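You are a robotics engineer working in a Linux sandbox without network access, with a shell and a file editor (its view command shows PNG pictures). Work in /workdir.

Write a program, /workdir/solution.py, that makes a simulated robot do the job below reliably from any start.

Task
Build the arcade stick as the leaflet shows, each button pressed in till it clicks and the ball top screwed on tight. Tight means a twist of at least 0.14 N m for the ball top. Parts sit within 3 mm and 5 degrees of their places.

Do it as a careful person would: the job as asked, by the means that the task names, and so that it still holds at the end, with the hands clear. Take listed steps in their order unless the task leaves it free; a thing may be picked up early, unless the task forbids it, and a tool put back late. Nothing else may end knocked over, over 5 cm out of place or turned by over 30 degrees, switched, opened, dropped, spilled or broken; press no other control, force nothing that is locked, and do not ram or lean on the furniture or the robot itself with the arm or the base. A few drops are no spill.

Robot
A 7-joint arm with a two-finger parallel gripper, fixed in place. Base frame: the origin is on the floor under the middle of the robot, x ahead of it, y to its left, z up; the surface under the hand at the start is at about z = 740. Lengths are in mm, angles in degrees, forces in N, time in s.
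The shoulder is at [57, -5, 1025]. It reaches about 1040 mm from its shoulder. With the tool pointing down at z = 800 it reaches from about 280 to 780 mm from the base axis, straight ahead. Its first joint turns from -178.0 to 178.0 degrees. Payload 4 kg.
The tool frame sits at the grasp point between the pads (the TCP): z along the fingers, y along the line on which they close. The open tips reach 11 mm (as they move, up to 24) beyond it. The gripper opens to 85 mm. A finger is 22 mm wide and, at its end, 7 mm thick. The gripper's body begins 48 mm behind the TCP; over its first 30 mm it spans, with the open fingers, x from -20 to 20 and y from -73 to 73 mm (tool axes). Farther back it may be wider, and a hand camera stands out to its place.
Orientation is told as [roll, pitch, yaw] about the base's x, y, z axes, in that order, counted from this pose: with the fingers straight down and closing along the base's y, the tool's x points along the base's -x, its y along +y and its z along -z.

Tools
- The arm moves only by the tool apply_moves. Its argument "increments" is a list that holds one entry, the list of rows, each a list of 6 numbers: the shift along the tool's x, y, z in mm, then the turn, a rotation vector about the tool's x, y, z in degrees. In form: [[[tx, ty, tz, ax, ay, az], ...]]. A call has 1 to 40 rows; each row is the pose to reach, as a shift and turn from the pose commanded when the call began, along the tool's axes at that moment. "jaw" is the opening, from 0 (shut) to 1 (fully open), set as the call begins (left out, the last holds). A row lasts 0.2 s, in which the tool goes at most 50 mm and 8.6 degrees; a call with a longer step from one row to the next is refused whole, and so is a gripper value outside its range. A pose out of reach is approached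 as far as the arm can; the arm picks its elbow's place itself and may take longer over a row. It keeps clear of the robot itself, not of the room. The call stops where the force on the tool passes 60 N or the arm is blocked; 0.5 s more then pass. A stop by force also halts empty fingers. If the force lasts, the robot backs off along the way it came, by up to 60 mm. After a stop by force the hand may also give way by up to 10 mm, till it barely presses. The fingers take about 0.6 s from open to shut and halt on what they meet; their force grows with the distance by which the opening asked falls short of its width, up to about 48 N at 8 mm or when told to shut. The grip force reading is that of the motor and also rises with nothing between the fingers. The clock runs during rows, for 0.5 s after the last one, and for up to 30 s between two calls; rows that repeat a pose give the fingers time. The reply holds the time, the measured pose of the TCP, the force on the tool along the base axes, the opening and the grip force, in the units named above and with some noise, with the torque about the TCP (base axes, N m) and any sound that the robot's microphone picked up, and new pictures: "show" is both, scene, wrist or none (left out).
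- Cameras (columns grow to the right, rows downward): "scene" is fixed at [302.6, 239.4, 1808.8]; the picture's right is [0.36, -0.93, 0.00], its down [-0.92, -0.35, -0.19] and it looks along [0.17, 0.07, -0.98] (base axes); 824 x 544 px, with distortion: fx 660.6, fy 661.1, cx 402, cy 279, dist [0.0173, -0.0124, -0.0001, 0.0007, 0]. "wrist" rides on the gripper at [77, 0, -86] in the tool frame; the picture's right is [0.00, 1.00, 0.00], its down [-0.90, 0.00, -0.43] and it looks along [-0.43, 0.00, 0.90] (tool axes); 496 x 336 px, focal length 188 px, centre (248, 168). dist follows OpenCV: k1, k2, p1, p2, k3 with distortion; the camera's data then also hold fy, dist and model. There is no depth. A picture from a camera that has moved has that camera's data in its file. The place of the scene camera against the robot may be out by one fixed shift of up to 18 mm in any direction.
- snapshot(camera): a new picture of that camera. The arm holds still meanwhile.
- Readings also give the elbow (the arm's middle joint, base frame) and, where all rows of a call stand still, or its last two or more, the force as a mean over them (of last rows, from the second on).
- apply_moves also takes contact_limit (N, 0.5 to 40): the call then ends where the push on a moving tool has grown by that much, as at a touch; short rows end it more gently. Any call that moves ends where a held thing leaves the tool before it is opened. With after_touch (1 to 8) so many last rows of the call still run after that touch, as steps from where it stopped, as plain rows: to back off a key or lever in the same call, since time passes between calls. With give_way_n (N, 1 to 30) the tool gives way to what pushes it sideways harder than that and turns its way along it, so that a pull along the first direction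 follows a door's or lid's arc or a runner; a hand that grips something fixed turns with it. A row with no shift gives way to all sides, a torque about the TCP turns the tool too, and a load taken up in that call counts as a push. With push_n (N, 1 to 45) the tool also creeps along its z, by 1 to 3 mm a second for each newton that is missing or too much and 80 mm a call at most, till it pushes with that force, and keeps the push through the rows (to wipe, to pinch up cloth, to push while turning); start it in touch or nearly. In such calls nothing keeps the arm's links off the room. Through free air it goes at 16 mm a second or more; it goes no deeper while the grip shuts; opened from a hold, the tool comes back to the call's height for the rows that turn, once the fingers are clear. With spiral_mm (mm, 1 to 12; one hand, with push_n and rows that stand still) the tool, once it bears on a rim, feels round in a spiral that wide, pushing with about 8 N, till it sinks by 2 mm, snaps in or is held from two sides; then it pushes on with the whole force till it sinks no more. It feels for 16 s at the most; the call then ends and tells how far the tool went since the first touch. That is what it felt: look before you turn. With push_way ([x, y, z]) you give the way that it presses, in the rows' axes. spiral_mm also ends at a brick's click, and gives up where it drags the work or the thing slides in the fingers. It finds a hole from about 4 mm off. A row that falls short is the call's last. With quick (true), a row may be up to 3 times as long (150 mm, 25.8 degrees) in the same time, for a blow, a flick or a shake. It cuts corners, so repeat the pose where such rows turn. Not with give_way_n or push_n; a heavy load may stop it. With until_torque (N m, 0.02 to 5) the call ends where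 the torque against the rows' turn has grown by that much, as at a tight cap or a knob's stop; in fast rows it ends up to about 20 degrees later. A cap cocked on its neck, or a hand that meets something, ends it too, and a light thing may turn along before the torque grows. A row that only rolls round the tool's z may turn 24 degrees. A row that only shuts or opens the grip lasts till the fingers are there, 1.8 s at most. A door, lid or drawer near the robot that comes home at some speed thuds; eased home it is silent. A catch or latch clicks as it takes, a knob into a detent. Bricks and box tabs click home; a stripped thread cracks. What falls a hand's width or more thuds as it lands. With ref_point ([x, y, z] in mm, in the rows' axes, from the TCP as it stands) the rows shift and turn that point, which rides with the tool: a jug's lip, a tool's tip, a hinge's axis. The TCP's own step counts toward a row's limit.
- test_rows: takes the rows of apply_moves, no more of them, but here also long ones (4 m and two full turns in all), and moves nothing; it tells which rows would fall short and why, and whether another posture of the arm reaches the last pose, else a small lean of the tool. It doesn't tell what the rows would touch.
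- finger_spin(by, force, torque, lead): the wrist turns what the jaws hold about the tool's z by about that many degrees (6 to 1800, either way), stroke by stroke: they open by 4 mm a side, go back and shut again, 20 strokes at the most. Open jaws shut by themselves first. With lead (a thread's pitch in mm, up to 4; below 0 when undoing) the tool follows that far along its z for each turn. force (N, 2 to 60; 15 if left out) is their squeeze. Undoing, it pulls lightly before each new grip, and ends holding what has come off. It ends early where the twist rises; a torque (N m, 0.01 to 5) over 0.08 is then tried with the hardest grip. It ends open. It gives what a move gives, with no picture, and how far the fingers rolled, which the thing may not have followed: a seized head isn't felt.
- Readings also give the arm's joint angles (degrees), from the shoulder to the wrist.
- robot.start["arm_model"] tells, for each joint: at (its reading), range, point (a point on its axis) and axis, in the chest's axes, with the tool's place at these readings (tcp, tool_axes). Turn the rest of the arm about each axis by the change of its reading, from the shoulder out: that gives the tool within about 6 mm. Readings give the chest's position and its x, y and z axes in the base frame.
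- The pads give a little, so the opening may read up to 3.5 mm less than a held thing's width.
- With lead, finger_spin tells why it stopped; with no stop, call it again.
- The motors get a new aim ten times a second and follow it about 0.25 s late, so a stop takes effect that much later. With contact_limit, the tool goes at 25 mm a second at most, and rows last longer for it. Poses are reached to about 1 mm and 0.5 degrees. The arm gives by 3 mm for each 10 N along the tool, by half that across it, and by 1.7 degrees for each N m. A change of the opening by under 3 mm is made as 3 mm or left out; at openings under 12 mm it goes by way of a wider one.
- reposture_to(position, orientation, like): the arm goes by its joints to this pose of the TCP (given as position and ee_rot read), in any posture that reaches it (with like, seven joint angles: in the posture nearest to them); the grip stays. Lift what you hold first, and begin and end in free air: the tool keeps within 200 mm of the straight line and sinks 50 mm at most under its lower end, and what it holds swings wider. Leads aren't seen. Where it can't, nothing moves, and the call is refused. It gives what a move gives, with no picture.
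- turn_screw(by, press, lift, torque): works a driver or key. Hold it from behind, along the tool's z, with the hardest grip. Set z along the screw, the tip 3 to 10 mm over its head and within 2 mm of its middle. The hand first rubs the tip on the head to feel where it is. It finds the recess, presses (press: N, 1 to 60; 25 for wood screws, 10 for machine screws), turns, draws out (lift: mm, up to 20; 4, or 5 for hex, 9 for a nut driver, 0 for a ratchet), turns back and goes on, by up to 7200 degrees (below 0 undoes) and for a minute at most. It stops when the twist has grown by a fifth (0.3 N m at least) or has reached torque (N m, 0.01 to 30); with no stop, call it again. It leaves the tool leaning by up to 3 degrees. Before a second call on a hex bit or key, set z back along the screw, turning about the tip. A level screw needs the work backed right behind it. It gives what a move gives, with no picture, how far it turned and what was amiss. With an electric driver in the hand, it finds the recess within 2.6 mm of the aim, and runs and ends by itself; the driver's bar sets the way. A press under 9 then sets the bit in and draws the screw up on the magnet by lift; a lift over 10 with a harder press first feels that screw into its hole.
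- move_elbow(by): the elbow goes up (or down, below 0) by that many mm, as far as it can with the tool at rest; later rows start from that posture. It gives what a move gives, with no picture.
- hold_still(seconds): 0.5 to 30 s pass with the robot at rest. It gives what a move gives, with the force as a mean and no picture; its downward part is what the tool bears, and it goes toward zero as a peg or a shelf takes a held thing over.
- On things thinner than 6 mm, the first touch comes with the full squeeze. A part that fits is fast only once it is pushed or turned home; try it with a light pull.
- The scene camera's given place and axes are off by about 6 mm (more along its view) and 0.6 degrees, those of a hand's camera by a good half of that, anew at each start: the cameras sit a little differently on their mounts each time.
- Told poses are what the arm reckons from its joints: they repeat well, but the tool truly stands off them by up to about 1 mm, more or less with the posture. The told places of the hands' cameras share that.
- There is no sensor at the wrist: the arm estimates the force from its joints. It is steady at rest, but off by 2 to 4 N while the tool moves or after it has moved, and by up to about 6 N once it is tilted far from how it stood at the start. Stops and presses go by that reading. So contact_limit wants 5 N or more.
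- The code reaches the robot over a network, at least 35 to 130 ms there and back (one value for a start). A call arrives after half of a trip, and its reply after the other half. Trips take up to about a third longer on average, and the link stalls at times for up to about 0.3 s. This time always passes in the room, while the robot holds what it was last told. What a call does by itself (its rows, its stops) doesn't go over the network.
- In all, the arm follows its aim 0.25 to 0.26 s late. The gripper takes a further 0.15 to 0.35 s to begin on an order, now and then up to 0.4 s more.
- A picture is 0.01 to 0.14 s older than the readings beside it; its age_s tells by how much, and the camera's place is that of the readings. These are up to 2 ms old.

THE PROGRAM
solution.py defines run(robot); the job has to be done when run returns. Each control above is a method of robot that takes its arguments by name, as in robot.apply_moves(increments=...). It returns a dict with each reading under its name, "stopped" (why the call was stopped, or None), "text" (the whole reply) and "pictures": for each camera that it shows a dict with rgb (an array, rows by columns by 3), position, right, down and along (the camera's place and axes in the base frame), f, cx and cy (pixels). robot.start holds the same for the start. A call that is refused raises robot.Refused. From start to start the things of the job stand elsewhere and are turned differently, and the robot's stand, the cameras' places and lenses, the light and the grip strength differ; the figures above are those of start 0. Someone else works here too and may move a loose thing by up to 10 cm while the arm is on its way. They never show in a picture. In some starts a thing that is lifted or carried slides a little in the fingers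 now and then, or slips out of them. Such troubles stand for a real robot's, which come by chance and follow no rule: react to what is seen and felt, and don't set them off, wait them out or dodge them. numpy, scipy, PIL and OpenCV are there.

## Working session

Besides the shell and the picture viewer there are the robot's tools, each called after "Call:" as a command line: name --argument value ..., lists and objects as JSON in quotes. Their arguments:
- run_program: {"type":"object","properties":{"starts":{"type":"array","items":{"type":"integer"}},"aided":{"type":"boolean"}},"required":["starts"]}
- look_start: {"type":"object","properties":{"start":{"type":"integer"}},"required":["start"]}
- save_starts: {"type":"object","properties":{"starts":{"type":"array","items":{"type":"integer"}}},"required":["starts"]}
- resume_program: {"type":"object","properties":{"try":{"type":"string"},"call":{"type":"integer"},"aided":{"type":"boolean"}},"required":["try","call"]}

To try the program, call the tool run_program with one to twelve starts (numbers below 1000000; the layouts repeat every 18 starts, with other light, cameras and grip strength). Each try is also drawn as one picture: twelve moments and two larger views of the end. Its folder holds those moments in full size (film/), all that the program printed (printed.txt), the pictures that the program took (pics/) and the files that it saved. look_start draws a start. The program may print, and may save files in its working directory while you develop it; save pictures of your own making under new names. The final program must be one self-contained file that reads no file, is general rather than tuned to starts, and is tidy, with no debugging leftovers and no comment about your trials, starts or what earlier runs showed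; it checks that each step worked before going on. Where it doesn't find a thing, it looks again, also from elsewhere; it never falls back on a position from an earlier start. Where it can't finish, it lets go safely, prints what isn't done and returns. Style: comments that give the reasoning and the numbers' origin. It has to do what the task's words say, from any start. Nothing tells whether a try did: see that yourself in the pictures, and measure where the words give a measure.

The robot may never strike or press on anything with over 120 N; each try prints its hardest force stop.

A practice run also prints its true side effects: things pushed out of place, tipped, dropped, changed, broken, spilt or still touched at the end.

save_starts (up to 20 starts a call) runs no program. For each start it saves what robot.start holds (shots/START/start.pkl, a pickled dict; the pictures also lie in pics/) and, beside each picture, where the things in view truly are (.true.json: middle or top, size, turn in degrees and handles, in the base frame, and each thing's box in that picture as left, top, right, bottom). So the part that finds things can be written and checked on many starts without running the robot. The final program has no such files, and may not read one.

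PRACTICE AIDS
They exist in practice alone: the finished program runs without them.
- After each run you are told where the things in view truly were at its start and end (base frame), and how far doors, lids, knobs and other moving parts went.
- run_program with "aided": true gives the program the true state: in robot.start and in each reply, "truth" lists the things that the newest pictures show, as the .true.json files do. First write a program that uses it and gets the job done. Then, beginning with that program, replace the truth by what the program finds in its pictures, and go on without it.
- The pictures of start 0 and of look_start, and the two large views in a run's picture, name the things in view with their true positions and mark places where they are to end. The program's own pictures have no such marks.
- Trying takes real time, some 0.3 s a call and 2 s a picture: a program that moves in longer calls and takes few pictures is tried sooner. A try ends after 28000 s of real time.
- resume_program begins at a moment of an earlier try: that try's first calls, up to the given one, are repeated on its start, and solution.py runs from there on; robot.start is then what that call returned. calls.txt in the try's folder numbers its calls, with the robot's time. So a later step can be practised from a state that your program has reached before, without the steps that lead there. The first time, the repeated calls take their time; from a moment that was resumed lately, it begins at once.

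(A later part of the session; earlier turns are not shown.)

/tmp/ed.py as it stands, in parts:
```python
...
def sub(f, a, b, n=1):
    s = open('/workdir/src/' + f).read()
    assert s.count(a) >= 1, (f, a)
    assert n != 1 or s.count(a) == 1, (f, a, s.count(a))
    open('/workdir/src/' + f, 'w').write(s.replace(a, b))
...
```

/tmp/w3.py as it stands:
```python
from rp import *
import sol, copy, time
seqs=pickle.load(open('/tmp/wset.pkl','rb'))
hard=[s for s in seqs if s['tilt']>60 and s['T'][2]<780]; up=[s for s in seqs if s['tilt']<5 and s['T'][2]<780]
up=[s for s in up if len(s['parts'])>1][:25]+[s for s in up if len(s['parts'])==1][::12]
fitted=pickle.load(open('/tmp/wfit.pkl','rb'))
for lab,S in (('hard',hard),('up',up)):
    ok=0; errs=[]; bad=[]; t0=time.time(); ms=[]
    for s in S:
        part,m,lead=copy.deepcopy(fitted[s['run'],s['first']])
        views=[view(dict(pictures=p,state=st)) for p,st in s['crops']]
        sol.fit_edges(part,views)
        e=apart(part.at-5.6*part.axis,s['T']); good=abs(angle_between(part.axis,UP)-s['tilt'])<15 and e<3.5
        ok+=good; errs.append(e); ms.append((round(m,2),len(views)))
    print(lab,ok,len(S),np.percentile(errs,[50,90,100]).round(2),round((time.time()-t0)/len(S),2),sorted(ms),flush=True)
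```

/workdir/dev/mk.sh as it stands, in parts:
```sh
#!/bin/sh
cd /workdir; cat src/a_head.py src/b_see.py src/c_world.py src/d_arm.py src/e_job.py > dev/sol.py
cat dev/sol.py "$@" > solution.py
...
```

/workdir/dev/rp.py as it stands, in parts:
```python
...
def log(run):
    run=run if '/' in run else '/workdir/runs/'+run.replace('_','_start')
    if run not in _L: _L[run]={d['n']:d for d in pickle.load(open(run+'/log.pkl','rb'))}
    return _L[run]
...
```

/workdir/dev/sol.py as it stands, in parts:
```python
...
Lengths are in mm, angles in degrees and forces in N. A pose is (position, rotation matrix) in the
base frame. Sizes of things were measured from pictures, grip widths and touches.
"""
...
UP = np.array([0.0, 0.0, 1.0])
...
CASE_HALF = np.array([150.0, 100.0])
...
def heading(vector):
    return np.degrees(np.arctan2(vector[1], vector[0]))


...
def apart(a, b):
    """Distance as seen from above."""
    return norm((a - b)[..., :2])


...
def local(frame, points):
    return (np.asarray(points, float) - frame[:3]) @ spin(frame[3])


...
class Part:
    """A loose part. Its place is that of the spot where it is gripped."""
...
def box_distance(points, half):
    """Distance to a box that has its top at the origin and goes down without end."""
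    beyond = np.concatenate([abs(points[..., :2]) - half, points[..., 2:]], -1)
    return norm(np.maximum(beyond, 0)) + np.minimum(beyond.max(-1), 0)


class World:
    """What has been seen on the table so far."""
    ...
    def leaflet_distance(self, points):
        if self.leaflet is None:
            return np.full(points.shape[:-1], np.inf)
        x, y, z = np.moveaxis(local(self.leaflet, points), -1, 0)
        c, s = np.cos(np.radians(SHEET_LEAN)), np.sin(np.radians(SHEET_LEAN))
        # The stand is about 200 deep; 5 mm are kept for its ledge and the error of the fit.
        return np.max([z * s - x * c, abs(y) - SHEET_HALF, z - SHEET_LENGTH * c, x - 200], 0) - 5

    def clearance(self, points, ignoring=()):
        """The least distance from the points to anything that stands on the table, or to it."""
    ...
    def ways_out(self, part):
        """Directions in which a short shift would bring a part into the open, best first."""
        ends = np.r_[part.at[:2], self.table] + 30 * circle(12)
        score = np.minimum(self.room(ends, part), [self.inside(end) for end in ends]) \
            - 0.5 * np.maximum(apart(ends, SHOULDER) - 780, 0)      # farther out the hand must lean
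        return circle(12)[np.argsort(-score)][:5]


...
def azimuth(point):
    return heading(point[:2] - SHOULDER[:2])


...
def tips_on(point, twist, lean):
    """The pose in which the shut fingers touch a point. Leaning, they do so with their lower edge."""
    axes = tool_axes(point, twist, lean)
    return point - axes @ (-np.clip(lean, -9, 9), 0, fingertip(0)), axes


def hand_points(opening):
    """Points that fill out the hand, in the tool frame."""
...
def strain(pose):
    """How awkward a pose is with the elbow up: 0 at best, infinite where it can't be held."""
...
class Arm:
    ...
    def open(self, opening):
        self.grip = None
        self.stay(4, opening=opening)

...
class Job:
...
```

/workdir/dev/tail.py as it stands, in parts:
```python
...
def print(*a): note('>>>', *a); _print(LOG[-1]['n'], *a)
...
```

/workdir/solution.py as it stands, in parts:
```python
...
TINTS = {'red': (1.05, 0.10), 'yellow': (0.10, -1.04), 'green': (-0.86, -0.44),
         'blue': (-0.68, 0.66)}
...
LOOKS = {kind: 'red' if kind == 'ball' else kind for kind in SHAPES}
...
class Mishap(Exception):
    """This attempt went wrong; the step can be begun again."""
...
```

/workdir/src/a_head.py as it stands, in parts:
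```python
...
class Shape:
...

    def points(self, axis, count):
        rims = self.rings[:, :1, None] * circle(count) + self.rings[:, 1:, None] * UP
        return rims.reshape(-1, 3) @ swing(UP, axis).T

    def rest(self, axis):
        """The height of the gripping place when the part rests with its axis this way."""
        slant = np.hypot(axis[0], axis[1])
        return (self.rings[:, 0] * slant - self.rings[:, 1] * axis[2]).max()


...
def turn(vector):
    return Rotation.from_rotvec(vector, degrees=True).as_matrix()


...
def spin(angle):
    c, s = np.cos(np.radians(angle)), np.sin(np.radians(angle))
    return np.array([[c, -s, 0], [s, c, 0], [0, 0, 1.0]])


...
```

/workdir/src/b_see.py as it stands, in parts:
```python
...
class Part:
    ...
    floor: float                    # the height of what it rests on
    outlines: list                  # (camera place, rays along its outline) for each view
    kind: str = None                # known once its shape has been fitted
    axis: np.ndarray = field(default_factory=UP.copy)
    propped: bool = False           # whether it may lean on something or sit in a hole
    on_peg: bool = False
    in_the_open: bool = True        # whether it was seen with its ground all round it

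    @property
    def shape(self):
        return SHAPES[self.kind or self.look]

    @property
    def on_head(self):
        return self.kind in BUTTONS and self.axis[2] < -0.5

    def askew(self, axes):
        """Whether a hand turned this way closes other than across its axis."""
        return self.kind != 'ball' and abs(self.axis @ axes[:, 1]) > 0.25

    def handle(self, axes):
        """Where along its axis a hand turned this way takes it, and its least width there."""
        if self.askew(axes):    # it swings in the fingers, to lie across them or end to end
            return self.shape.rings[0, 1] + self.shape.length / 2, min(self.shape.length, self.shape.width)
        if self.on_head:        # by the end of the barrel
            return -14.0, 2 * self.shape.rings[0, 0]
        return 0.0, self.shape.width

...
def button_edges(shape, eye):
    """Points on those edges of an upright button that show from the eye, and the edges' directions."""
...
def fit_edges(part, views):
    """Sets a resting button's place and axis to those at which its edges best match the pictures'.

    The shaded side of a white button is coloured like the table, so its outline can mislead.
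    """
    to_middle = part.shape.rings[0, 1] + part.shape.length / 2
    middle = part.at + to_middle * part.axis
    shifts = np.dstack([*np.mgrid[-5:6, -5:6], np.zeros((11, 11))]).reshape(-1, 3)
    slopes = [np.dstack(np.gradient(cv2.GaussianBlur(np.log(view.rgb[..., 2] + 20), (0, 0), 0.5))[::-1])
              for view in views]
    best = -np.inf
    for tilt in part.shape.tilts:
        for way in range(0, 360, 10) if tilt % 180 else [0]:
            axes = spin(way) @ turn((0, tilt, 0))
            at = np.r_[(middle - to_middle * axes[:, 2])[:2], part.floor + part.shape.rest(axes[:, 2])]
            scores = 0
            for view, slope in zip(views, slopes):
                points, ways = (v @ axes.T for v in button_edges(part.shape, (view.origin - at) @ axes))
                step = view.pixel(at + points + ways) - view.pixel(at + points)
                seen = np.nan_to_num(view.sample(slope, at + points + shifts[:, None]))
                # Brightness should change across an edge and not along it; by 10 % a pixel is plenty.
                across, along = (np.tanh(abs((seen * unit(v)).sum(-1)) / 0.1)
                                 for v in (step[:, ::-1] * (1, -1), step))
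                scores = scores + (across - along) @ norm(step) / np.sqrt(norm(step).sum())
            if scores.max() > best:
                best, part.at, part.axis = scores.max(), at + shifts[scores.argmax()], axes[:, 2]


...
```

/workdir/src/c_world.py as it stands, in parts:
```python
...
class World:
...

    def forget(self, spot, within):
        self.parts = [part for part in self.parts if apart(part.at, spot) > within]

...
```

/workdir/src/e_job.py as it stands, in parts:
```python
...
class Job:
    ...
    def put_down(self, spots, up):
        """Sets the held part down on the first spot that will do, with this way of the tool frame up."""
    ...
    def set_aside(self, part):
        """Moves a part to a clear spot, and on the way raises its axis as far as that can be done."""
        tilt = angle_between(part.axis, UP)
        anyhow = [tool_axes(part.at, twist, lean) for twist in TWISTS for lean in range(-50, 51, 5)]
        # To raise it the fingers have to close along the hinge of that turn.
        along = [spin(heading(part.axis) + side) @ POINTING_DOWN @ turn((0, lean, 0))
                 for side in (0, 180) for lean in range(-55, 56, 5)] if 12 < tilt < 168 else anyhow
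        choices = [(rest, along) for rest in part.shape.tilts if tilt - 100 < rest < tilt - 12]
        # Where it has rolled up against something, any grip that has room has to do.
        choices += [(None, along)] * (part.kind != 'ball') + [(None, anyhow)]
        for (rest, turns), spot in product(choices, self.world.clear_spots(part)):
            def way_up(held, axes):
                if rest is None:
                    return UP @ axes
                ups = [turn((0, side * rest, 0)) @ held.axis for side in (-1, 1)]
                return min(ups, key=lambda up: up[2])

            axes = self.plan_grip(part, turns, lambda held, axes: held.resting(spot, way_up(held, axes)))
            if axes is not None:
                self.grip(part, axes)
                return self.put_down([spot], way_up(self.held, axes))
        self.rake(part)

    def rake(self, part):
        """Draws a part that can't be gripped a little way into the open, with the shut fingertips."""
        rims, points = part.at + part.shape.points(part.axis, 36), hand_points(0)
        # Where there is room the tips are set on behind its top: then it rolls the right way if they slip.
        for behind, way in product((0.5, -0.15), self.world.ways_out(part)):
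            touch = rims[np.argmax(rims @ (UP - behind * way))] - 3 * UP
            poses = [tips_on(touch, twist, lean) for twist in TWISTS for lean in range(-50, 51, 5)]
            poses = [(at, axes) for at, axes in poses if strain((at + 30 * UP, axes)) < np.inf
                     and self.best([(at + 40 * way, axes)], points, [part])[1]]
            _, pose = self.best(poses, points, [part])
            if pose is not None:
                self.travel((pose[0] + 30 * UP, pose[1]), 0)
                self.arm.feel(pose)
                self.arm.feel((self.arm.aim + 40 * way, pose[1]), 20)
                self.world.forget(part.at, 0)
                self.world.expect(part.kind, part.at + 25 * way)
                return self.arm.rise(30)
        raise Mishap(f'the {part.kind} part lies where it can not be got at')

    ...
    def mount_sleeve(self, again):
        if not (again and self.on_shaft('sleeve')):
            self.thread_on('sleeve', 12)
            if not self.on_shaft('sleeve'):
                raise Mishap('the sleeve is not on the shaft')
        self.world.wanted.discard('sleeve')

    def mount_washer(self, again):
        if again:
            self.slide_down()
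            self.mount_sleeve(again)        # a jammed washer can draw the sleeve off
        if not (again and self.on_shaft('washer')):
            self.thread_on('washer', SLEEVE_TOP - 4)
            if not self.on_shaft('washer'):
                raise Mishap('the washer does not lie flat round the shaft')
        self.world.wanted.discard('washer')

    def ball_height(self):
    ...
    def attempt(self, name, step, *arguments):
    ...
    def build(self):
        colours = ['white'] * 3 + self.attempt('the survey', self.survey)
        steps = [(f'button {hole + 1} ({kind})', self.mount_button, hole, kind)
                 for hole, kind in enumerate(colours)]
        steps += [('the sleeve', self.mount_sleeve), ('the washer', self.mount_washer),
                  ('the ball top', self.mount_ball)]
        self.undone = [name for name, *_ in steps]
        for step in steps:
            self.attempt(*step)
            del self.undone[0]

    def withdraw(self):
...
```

```bash
cd /workdir && cat > /tmp/e2.py <<'EOF'
import sys; sys.path.insert(0,'/tmp')
from ed import *
sub('b_see.py', '''            return self.shape.rings[0, 1] + self.shape.length / 2, min(self.shape.length, self.shape.width)''',
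 '''            return self.shape.middle, min(self.shape.length, self.shape.width)''')
sub('a_head.py', '''    def points(self, axis, count):''', '''    @property
    def middle(self):
        return self.rings[0, 1] + self.length / 2

    def points(self, axis, count):''')
sub('b_see.py', '''    to_middle = part.shape.rings[0, 1] + part.shape.length / 2
    middle = part.at + to_middle * part.axis
''', '''    shape = part.shape
    middle = part.at + shape.middle * part.axis
''')
sub('b_see.py', '''    for tilt in part.shape.tilts:
        for way in range(0, 360, 10) if tilt % 180 else [0]:
            axes = spin(way) @ turn((0, tilt, 0))
            at = np.r_[(middle - to_middle * axes[:, 2])[:2], part.floor + part.shape.rest(axes[:, 2])]''', '''    for tilt in shape.tilts:
        for way in range(0, 360, 10) if tilt % 180 else [0]:
            axes = spin(way) @ turn((0, tilt, 0))
            at = np.r_[(middle - shape.middle * axes[:, 2])[:2], part.floor + shape.rest(axes[:, 2])]''')
sub('b_see.py', 'button_edges(part.shape, (view', 'button_edges(shape, (view')
sub('e_job.py', '''        # Where there is room the tips are set on behind its top: then it rolls the right way if they slip.''',
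 '''        # Given room, the tips are set on behind its top: then it rolls the right way if they slip.''')
EOF
python /tmp/e2.py && sh dev/mk.sh && awk 'length>105{print FILENAME": "FNR": "length}' solution.py; ./py /tmp/w3.py | cut -c1-60; cat dev/cover.py; ls | head -80; grep -n ">>>\|ASIDE\|FIT_PART green" runs/044_start219/log.txt 2>/dev/null | tail -40
```

```text
hard 43 43 [1.2 1.8 2.2] 1.08 [(np.float64(0.3), 3), (np.flo
up 42 42 [0.9 1.4 1.7] 0.64 [(np.float64(0.16), 2), (np.floa
# how many resting places of a dropped part does set_aside find a grip for
import sys, time, pickle, numpy as np


from sol import *
mode, N = sys.argv[2], int(sys.argv[3])
LAY = [((499,373,791,128),(743,471,-44)), ((446,408,791,-33),(668,703,-57)), ((431,531,791,-45),(687,777,-36)), ((474,456,791,-166),(753,709,-44)), ((396,354,791,-45),(701,549,-47)), ((546,337,791,31),(782,574,-39))]
class Done(Exception): pass
rng = np.random.default_rng(1)
res = []
for i in range(N):
    case, lf = LAY[i % len(LAY)]
    job = Job.__new__(Job); job.held = None; job.misgrips = []; job.ball=None
    w = job.world = World(np.array(case, float))
    yaw = lf[2] + 90
    w.leaflet = np.r_[np.array(lf[:2]) - 95 * spin(yaw)[:2, 0], w.table, yaw]
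    fr = np.r_[case[:2], w.table, azimuth(np.array(case[:3], float))]
    loc = local(fr, w.CELLS)
    w.votes[(loc[..., 0] > -190) & (loc[..., 0] < 450) & (abs(loc[..., 1]) < 550)] = 1
    w.top = cv2.convexHull(np.float32(w.CELLS[w.votes > 0][:, :2]))
    w.fence = ConvexHull(np.r_[w.top[:, 0], (SHOULDER + 300 * circle(12))[:, :2]]).equations
    w.filled = {h: 'white' if h < 3 else 'red' for h in range(rng.integers(0, 11))}
    kind = rng.choice(['white', 'blue', 'blue', 'sleeve', 'ball'])
    sh = SHAPES[kind]; tilt = rng.choice([t for t in sh.tilts] + [sh.tilts[1]] * 3)
    axis = spin(rng.uniform(0, 360)) @ turn((0, tilt, 0)) @ UP
    pts = sh.points(axis, 24)
    for _ in range(10000):
        if mode == 'wall':
            at = place(w.case, (rng.uniform(-190, 190), rng.uniform(-140, 140), 0)); at[2] = w.table + sh.rest(axis)
            gap = box_distance(local(w.case, at + pts), CASE_HALF).min()
            if 0 < gap < 3: break
        elif mode == 'leaflet':
            at = place(w.leaflet, (rng.uniform(-40, 0), rng.uniform(-200, 200), 0)); at[2] = w.table + sh.rest(axis)
            gap = w.leaflet_distance(at + pts).min()
            if 0 < gap < 3 and box_distance(local(w.case, at + pts), CASE_HALF).min() > 0: break
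        elif mode == 'panel':
            at = place(w.case, (rng.uniform(-140, 140), rng.uniform(-90, 90), 0)); at[2] = w.case[2] + sh.rest(axis)
            lp = local(w.case, at + pts)
            if min([apart(lp, SHAFT).min() - 4] + [apart(lp, HOLES[h]).min() - 16.5 for h in w.filled]) > 0: break
        else:
            at = place(fr, (rng.uniform(-170, 300), rng.uniform(-520, 520), 0)); at[2] = w.table + sh.rest(axis)
            if box_distance(local(w.case, at + pts), CASE_HALF).min() > 0 and w.leaflet_distance(at + pts).min() > 0: break
    part = Part(LOOKS[kind], at, w.floor(at), [(at + 150 * UP, None)], kind, axis); w.parts.append(part)
    def grip(p, axes): raise Done('grip')
    def drag(*a, **k): raise Done('drag')
    job.grip = grip; job.travel = drag
    t = time.time()
    try: job.set_aside(part)
    except Done as d: r = str(d)
    except Mishap: r = 'NONE'
    res.append(r)
    if r != 'grip' or time.time() - t > 15: print(r, i % len(LAY), kind, tilt, local(w.case, at).round(), 'r', round(apart(at, SHOULDER)), 'axis', round(heading(axis) - case[3]) % 180, 'lf', round(w.leaflet_distance(at[None])[0]), f'{time.time() - t:.1f}s', flush=True)
print(mode, {r: res.count(r) for r in set(res)})
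dev
pics
py
runs
shots
solution.py
src
start0
471:ASIDE green [ -41.8 -130.6  -46.6] tilt 180 dir 233 r 706
472:>>> button 8 (green): the green part lies where it can not be got at
477:FIT_PART green [628.5 419.6 758.7] [0. 0. 1.] views 1 misfit 0.34 lead 0.06 TRUE green button d=[-1.5  0.4 -6.7] tilt 179 yaw 83.0
479:FIT_PART green [628.5 419.5 758.7] [0. 0. 1.] views 2 misfit 0.44 lead 0.11 TRUE green button d=[-1.5  0.5 -6.7] tilt 179 yaw 83.0
481:FIT_PART green [627.6 419.5 745. ] [ 0.  0. -1.] views 3 misfit 0.49 lead 0.07 TRUE green button d=[-0.6  0.5  7. ] tilt 179 yaw 83.0
482:FIT_PART green [627.5 419.5 745. ] [ 0.  0. -1.] views 2 misfit 0.40 lead 0.13 TRUE green button d=[-0.5  0.5  7. ] tilt 179 yaw 83.0
485:FIT_PART green [627.5 419.6 745. ] [ 0.  0. -1.] views 3 misfit 0.73 lead 0.02 TRUE green button d=[-0.5  0.4  7. ] tilt 179 yaw 83.0
486:FIT_PART green [627.5 419.5 745. ] [ 0.  0. -1.] views 2 misfit 0.40 lead 0.13 TRUE green button d=[-0.5  0.5  7. ] tilt 179 yaw 83.0
487:ASIDE green [ -41.6 -130.6  -46.6] tilt 180 dir 232 r 706
488:>>> button 8 (green): the green part lies where it can not be got at
493:FIT_PART green [628.4 419.6 758.7] [0. 0. 1.] views 1 misfit 0.36 lead 0.05 TRUE green button d=[-1.4  0.4 -6.7] tilt 179 yaw 83.0
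497:FIT_PART green [627.4 419.5 745. ] [ 0.  0. -1.] views 2 misfit 0.44 lead 0.06 TRUE green button d=[-0.4  0.5  7. ] tilt 179 yaw 83.0
499:FIT_PART green [627.5 419.5 745. ] [ 0. -0. -1.] views 3 misfit 0.51 lead 0.03 TRUE green button d=[-0.5  0.5  7. ] tilt 179 yaw 83.0
500:ASIDE green [ -41.6 -130.7  -46.6] tilt 180 dir 232 r 706
501:>>> button 8 (green): the green part lies where it can not be got at
506:FIT_PART green [628.8 419.2 758.7] [0. 0. 1.] views 1 misfit 0.32 lead 0.07 TRUE green button d=[-1.8  0.8 -6.7] tilt 179 yaw 83.0
508:FIT_PART green [628.8 419.1 758.7] [0. 0. 1.] views 2 misfit 0.41 lead 0.15 TRUE green button d=[-1.8  0.9 -6.7] tilt 179 yaw 83.0
510:FIT_PART green [627.6 419.3 745. ] [ 0.  0. -1.] views 3 misfit 0.51 lead 0.07 TRUE green button d=[-0.6  0.7  7. ] tilt 179 yaw 83.0
511:FIT_PART green [627.4 419.3 745. ] [ 0.  0. -1.] views 2 misfit 0.38 lead 0.19 TRUE green button d=[-0.4  0.7  7. ] tilt 179 yaw 83.0
514:FIT_PART green [627.5 419.5 745. ] [ 0.  0. -1.] views 3 misfit 0.66 lead 0.07 TRUE green button d=[-0.5  0.5  7. ] tilt 179 yaw 83.0
515:FIT_PART green [627.4 419.3 745. ] [ 0.  0. -1.] views 2 misfit 0.38 lead 0.19 TRUE green button d=[-0.4  0.7  7. ] tilt 179 yaw 83.0
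516:ASIDE green [ -41.7 -130.5  -46.6] tilt 180 dir 232 r 706
517:>>> button 8 (green): the green part lies where it can not be got at
522:FIT_PART green [628.4 419.3 758.7] [0. 0. 1.] views 1 misfit 0.33 lead 0.12 TRUE green button d=[-1.4  0.7 -6.7] tilt 179 yaw 83.0
526:FIT_PART green [627.2 419.3 745. ] [ 0. -0. -1.] views 2 misfit 0.44 lead 0.10 TRUE green button d=[-0.2  0.7  7. ] tilt 179 yaw 83.0
528:FIT_PART green [627.3 419.4 745. ] [ 0. -0. -1.] views 3 misfit 0.49 lead 0.05 TRUE green button d=[-0.3  0.6  7. ] tilt 179 yaw 83.0
529:ASIDE green [ -41.6 -130.4  -46.6] tilt 180 dir 232 r 705
530:>>> button 8 (green): the green part lies where it can not be got at
535:FIT_PART green [628.5 419.9 758.7] [0. 0. 1.] views 1 misfit 0.42 lead 0.04 TRUE green button d=[-1.5  0.1 -6.7] tilt 179 yaw 83.0
539:FIT_PART green [627.4 419.7 745. ] [ 0.  0. -1.] views 2 misfit 0.43 lead 0.08 TRUE green button d=[-0.4  0.3  7. ] tilt 179 yaw 83.0
541:FIT_PART green [627.5 419.6 745. ] [ 0. -0. -1.] views 3 misfit 0.49 lead 0.07 TRUE green button d=[-0.5  0.4  7. ] tilt 179 yaw 83.0
542:ASIDE green [ -41.5 -130.7  -46.6] tilt 180 dir 232 r 706
543:>>> button 8 (green): the green part lies where it can not be got at
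549:FIT_PART green [628.2 419.8 758.7] [0. 0. 1.] views 1 misfit 0.34 lead 0.05 TRUE green button d=[-1.2  0.2 -6.7] tilt 179 yaw 83.0
554:FIT_PART green [627.  419.7 745. ] [ 0.  0. -1.] views 2 misfit 0.42 lead 0.09 TRUE green button d=[-0.   0.3  7. ] tilt 179 yaw 83.0
556:FIT_PART green [627.2 419.6 745. ] [ 0.  0. -1.] views 3 misfit 0.50 lead 0.08 TRUE green button d=[-0.2  0.4  7. ] tilt 179 yaw 83.0
557:ASIDE green [ -41.4 -130.5  -46.6] tilt 180 dir 232 r 706
558:>>> button 8 (green): the green part lies where it can not be got at
559:>>> Stopped: button 8 (green) failed 8 times.
562:>>> Not done: button 8 (green), button 9 (blue), button 10 (red), button 11 (yellow), the sleeve, the washer, the ball top.
```

```bash
cd /workdir && cat dev/rp.py | head -50; cat > /tmp/g1.py <<'EOF'
from rp import *
import sol
L=pickle.load(open('/workdir/runs/044_start219/log.pkl','rb'))
st=[d for d in L if 'state' in d][-2]['state']
print(st['case'],st['leaflet'],[(p[1],p[2]) for p in st['parts']])
job=Job.__new__(Job); job.held=None; job.misgrips=[]; job.ball=None
w=job.world=World(st['case']); w.leaflet=st['leaflet']; w.filled=st['filled']; w.top=st['top']; w.fence=st['fence']; w.block=st['block']
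part=Part('green',np.array([627.5,419.5,745.]),w.table,[(np.array([600,400,900.]),None)],'green',-UP.copy()); w.parts.append(part)
print('leaflet dist',w.leaflet_distance(np.array([part.at-5*UP,part.at+19*UP])), 'case', box_distance(local(w.case,part.at),CASE_HALF), 'az', azimuth(part.at))
pts=hand_points(0)
rims=part.at+part.shape.points(part.axis,36)
for way in w.ways_out(part):
  for behind in (0.5,-0.15):
    touch=rims[np.argmax(rims@(UP-behind*way))]-3*UP
    res=[]
    for twist in range(-180,180,15):
        for lean in range(-50,51,5):
            at,axes=tips_on(touch,twist,lean)
            g0=w.clearance(pts@axes.T+at,[part]); g1=w.clearance(pts@axes.T+at+40*way,[part])
            res.append((min(g0,g1),g0,twist,lean,strain((at,axes))))
    res.sort(reverse=True)
    ok=[r for r in res if r[4]<np.inf]
    print(round(heading(way)-w.case[3])%360,behind,np.round(res[0],1),np.round(ok[0],1), np.round(max(ok,key=lambda r:r[1]),1))
EOF
./py /tmp/g1.py
```

```text
import sys,pickle,copy; sys.path.insert(0,'/workdir/dev')
from sol import *
np.set_printoptions(precision=1,suppress=True,linewidth=200)
_L={}
def log(run):
    run=run if '/' in run else '/workdir/runs/'+run.replace('_','_start')
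    if run not in _L: _L[run]={d['n']:d for d in pickle.load(open(run+'/log.pkl','rb'))}
    return _L[run]
def pic(d,cam='wrist'):
    p=dict(d['pictures'][cam]); p['rgb']=cv2.imdecode(p['rgb'],1); return p
def view(d,cam='wrist'):
    s=d['state']; return View({cam:pic(d,cam)},cam,s['mount'] if cam=='wrist' else np.zeros(6)).balance(s['tints'][cam])
N={'ball top':'ball','shaft sleeve':'sleeve','dust washer':'washer'}
def job(d,parts=True):
    class R: start=d; Refused=KeyError
    j=Job(R); s=d['state']; j.mount,j.tints=s['mount'],s['tints']; j.world=w=World(s['case'].copy()); w.leaflet=s['leaflet']; w.filled=dict(s['filled'])
    if s['held']: j.held=Held(*s['held'])
    for t in (d.get('truth') or []) if parts else []:
        k=N.get(t['name'],t['name'].split()[0])
        if k in SHAPES and t['centre'][2]<770: w.parts.append(Part(LOOKS[k],np.r_[t['centre'][:2],w.table+(22 if k=='washer' else SHAPES[k].rest(UP))],w.table+21*(k=='washer'),[],k))
    return j
def axes_of(d): return Rotation.from_euler('xyz',d['ee_rot'],degrees=True).as_matrix()@POINTING_DOWN
[498.8 372.3 791.6 127.8] [679.2 402.7 739.6  45.8] [(None, array([248.4, 262.2, 758.7])), (None, array([240.3, 691.8, 759.6])), (None, array([773.7, 150.1, 758.7])), (None, array([569.7, -41.2, 759.6])), (None, array([312.3, 602.1, 761.6])), (None, array([107. , 434.7, 759.6])), (None, array([ 624. , -108.3,  758.7])), (None, array([581.2,   3.9, 758.7])), (None, array([ 853.5, -100.7,  761.6])), (None, array([ 570.3, -191.7,  758.7])), (None, array([ 617.3, -189.9,  758.7])), (None, array([684.9, 180.7, 758.7])), (None, array([251.6, 379.1, 758.7])), (None, array([462.8,  74.4, 759.6])), (None, array([496.3,  40.4, 759.6])), (None, array([514.1, 516. , 810.7])), (None, array([623.9, 365.1, 810.7])), (None, array([653.6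, 337. , 810.7])), (None, array([561.2, 451. , 810.7])), (None, array([178.7, 744.1, 758.7])), (None, array([577.1, 431.2, 810.7])), (None, array([580.1, 364.7, 810.7])), (None, array([589.6, 390.8, 810.7])), (None, array([976.8,  16.3, 758.7])), (None, array([511.2, 338.3, 810.7])), (None, array([652.6, 306.8, 759.6])), (None, array([630.4, 392.4, 759.6])), (None, array([860. , 242.7, 758.7])), ('green', array([627. , 419.7, 745. ]))]
leaflet dist [16.4 27.7] case 30.639807092289686 az 36.47207306323192
142 0.5 [   4.4    6.3 -180.     0.     inf] [ 3.4  9.8 90.  10.   2.3] [ 3.4 10.7 90.  15.   2.7]
142 -0.15 [-8.3  7.6  0.  10.   0. ] [-8.3  7.6  0.  10.   0. ] [-10.4   9.   90.   10.    0.8]
172 0.5 [14.6 14.7 90.   5.   1.1] [14.6 14.7 90.   5.   1.1] [14.6 14.7 90.   5.   1.1]
172 -0.15 [10.1 14.1 90.  10.   0.8] [10.1 14.1 90.  10.   0.8] [ 9.9 15.4 90.   0.   0.7]
22 0.5 [   8.5   13.4 -180.     0.     inf] [ 7.7 14.4 90.  10.   1.5] [  5.3  16.  105.    5.    2.7]
22 -0.15 [   3.8   10.9 -180.   -10.     inf] [ 3.8  4.6  0.  10.   0. ] [-1.  14.1 90.   5.   0.7]
52 0.5 [   1.7    1.7 -180.   -10.     inf] [-0.5  2.8  0.  15.   0. ] [ -3.5  11.9 105.  -10.    0.9]
52 -0.15 [-15.1   7.3   0.   10.    0. ] [-15.1   7.3   0.   10.    0. ] [-18.5   8.   90.   10.    0.8]
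112 0.5 [  -1.3   -0.1 -180.    -5.     inf] [-2.  -1.3  0.  15.   0. ] [ -6.6   7.8 105.  -15.    0.7]
112 -0.15 [-23.   7.   0.  10.   0.] [-23.   7.   0.  10.   0.] [-23.   7.   0.  10.   0.]
```

```bash
cd /workdir && cat > /tmp/g2.py <<'EOF'
from rp import *
import sol
L=log('044_219')
seen={}
for n,d in L.items():
    if 'state' in d and d['state']['parts']:
        for p in d['state']['parts']:
            k=(p[0],tuple(p[2].round(1)))
            seen.setdefault(k,[n,n,p])[1]=n
pics=[n for n,d in L.items() if 'state' in d]
st=L[pics[-2]]['state']
w=World(st['case']); w.leaflet=st['leaflet']
for k,(a,b,p) in seen.items():
    if b>=pics[-3] and (p[4]>770 or apart(p[2],st['case'][:3])<220):
        src=pics[pics.index(a)-1]
        print(k[0],p[1],local(st['case'],p[2]),'lf',w.leaflet_distance(p[2][None]).round(),'from pic',src,list(L[src]['pictures']),L[src]['tag'][-40:])
print(st['filled'],st['dropped'])
EOF
./py /tmp/g2.py
```

```text
white None [ 104.1 -100.2   19.1] lf [58.] from pic 290 ['wrist'] tton/fetch/locate/examine/look_at/travel
white None [-82.4 -94.4  19.1] lf [86.] from pic 292 ['wrist'] tton/fetch/locate/examine/look_at/travel
white None [-122.8 -100.7   19.1] lf [86.] from pic 293 ['wrist'] tton/fetch/locate/examine/look_at/travel
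white None [ 23.9 -97.6  19.1] lf [70.] from pic 300 ['wrist'] tton/fetch/locate/examine/look_at/travel
white None [ -1.5 -98.   19.1] lf [73.] from pic 312 ['wrist'] tton/fetch/locate/examine/look_at/travel
white None [-55.8 -59.6  19.1] lf [113.] from pic 316 ['wrist'] tton/fetch/locate/examine/look_at/travel
white None [-41.1 -83.1  19.1] lf [91.] from pic 316 ['wrist'] tton/fetch/locate/examine/look_at/travel
green green [ -41.4 -130.5  -46.6] lf [19.] from pic 329 ['wrist'] tton/fetch/locate/examine/look_at/travel
white None [-34.5  11.   19.1] lf [173.] from pic 338 ['wrist'] tton/fetch/locate/examine/look_at/travel
sleeve None [-146.   -81.4  -32. ] lf [81.] from pic 355 ['wrist'] tton/fetch/locate/examine/look_at/travel
sleeve None [ -64.8 -116.3  -32. ] lf [41.] from pic 355 ['wrist'] tton/fetch/locate/examine/look_at/travel
green green [ -41.8 -131.3  -32.9] lf [25.] from pic 373 ['wrist'] tton/fetch/locate/examine/look_at/travel
green green [ -41.2 -130.4  -46.6] lf [19.] from pic 377 ['wrist'] tton/fetch/locate/examine/look_at/travel
{0: 'white', 1: 'white', 2: 'white', 3: 'red', 4: 'yellow', 5: 'green', 6: 'blue'} {'red', 'blue', 'yellow', 'white', 'green'}
```

```bash
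cd /workdir && python - <<'EOF'
import json,glob,collections
c=collections.Counter()
for d in sorted(glob.glob('shots/*')):
    names=[]
    for f in glob.glob(d+'/pics/*scene*.true.json'):
        t=json.load(open(f)); t=t if isinstance(t,list) else t.get('things',t)
        names=[x['name'] for x in t]
    for n,k in collections.Counter(names).items(): c[n,k]+=1
print(sorted(c.items()))
EOF
grep -n "wanted" src/*.py
```

```text
[(('arcade stick case', 1), 74), (('ball top', 1), 74), (('blue button', 2), 74), (('dust washer', 1), 74), (('green button', 2), 74), (('leaflet', 1), 1), (('peg block', 1), 27), (('red button', 2), 74), (('shaft sleeve', 1), 74), (('white button', 1), 1), (('white button', 2), 1), (('white button', 3), 72), (('yellow button', 2), 74)]
src/c_world.py:20:        self.wanted = set(LOOKS.values())
src/c_world.py:141:        for look in sorted(self.wanted):
src/e_job.py:649:        self.world.wanted.add(kind)
src/e_job.py:660:        self.world.wanted.discard('sleeve')
src/e_job.py:670:        self.world.wanted.discard('washer')
```

```bash
cd /workdir && cat > /tmp/e3.py <<'EOF'
import sys; sys.path.insert(0,'/tmp')
from ed import *
sub('c_world.py', '''    def forget(self, spot, within):''', '''    def seek(self, kinds):
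        """From now on only parts of these kinds are loose; any other sighting is glare or shadow."""
        self.wanted = {LOOKS[kind] for kind in kinds}
        self.parts = [part for part in self.parts if part.look in self.wanted]

    def forget(self, spot, within):''')
sub('e_job.py', '''                raise Mishap('the sleeve is not on the shaft')
        self.world.wanted.discard('sleeve')
''', '''                raise Mishap('the sleeve is not on the shaft')
''')
sub('e_job.py', '''                raise Mishap('the washer does not lie flat round the shaft')
        self.world.wanted.discard('washer')
''', '''                raise Mishap('the washer does not lie flat round the shaft')
''')
sub('e_job.py', '''        for step in steps:
            self.attempt(*step)
            del self.undone[0]
''', '''        kinds = [*colours, 'sleeve', 'washer', 'ball']
        for number, step in enumerate(steps):
            self.world.seek(kinds[number:])
            self.attempt(*step)
            del self.undone[0]
''')
sub('e_job.py', '''                return self.put_down([spot], way_up(self.held, axes))
        self.rake(part)
''', '''                return self.put_down([spot], way_up(self.held, axes))
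        # Shadows and glare can pass for black and white parts, and may be all that is in the way.
        real = [other for other in self.world.parts
                if other.kind or other.look in TINTS or apart(other.at, part.at) > 120]
        if len(real) == len(self.world.parts):
            return self.rake(part)
        self.world.parts = real
        self.set_aside(part)
''')
EOF
python /tmp/e3.py && sh dev/mk.sh && awk 'length>105{print FILENAME": "FNR": "length}' solution.py; sh dev/mk.sh dev/tail.py dev/drop2.py; grep -n ">>>" runs/044_start216/log.txt runs/044_start229/log.txt | cut -c1-200 | tail -40
```

```text
runs/044_start216/log.txt:31:>>> button 1 (white): INJECTED drop at [-177.4  -40.7   -5.9]
runs/044_start216/log.txt:70:>>> button 1 (white): the button does not go down into its hole
runs/044_start216/log.txt:86:>>> RAKED white [23.9 64.4  7.9] tilt 100
runs/044_start216/log.txt:105:>>> button 1 (white): the fingers missed the white part
runs/044_start216/log.txt:127:>>> button 1 (white): the white part did not lie as it seemed to
runs/044_start216/log.txt:185:>>> button 1 (white): the button does not go down into its hole
runs/044_start216/log.txt:241:>>> button 2 (white): INJECTED drop at [ -76.7 -121.4   -3. ]
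runs/044_start216/log.txt:262:>>> RAKED white [ -86.2 -139.9  -38.4] tilt 84
runs/044_start216/log.txt:325:>>> button 3 (white): INJECTED drop at [175.5 -41.5  -0.5]
runs/044_start216/log.txt:554:>>> the sleeve: INJECTED drop at [172.9  73.4  -6.4]
runs/044_start216/log.txt:577:>>> RAKED sleeve [177.3  67.3 -45.6] tilt 90
runs/044_start216/log.txt:694:>>> the ball top: the ball has come off
runs/044_start216/log.txt:696:>>> the ball top: the arm was stopped: stopped in row 2: the held thing left the tool; the commanded pose is now the measured one
runs/044_start216/log.txt:715:>>> The arcade stick is built.
runs/044_start229/log.txt:53:>>> button 2 (white): INJECTED drop at [169.  -18.2   1.4]
runs/044_start229/log.txt:81:>>> button 2 (white): the part slipped out of the fingers
runs/044_start229/log.txt:178:>>> button 3 (white): INJECTED drop at [-47.6 126.4   2.3]
runs/044_start229/log.txt:279:>>> button 4 (red): the part slipped out of the fingers
runs/044_start229/log.txt:318:>>> button 5 (yellow): the part slipped out of the fingers
runs/044_start229/log.txt:521:>>> the washer: the part slipped out of the fingers
runs/044_start229/log.txt:552:>>> the washer: no washer part is to be seen
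runs/044_start229/log.txt:580:>>> the washer: no washer part is to be seen
runs/044_start229/log.txt:605:>>> the washer: no washer part is to be seen
runs/044_start229/log.txt:631:>>> the washer: no washer part is to be seen
runs/044_start229/log.txt:657:>>> the washer: no washer part is to be seen
runs/044_start229/log.txt:683:>>> the washer: no washer part is to be seen
runs/044_start229/log.txt:705:>>> the washer: no washer part is to be seen
runs/044_start229/log.txt:706:>>> Stopped: the washer failed 8 times.
runs/044_start229/log.txt:709:>>> Not done: the washer, the ball top.
```

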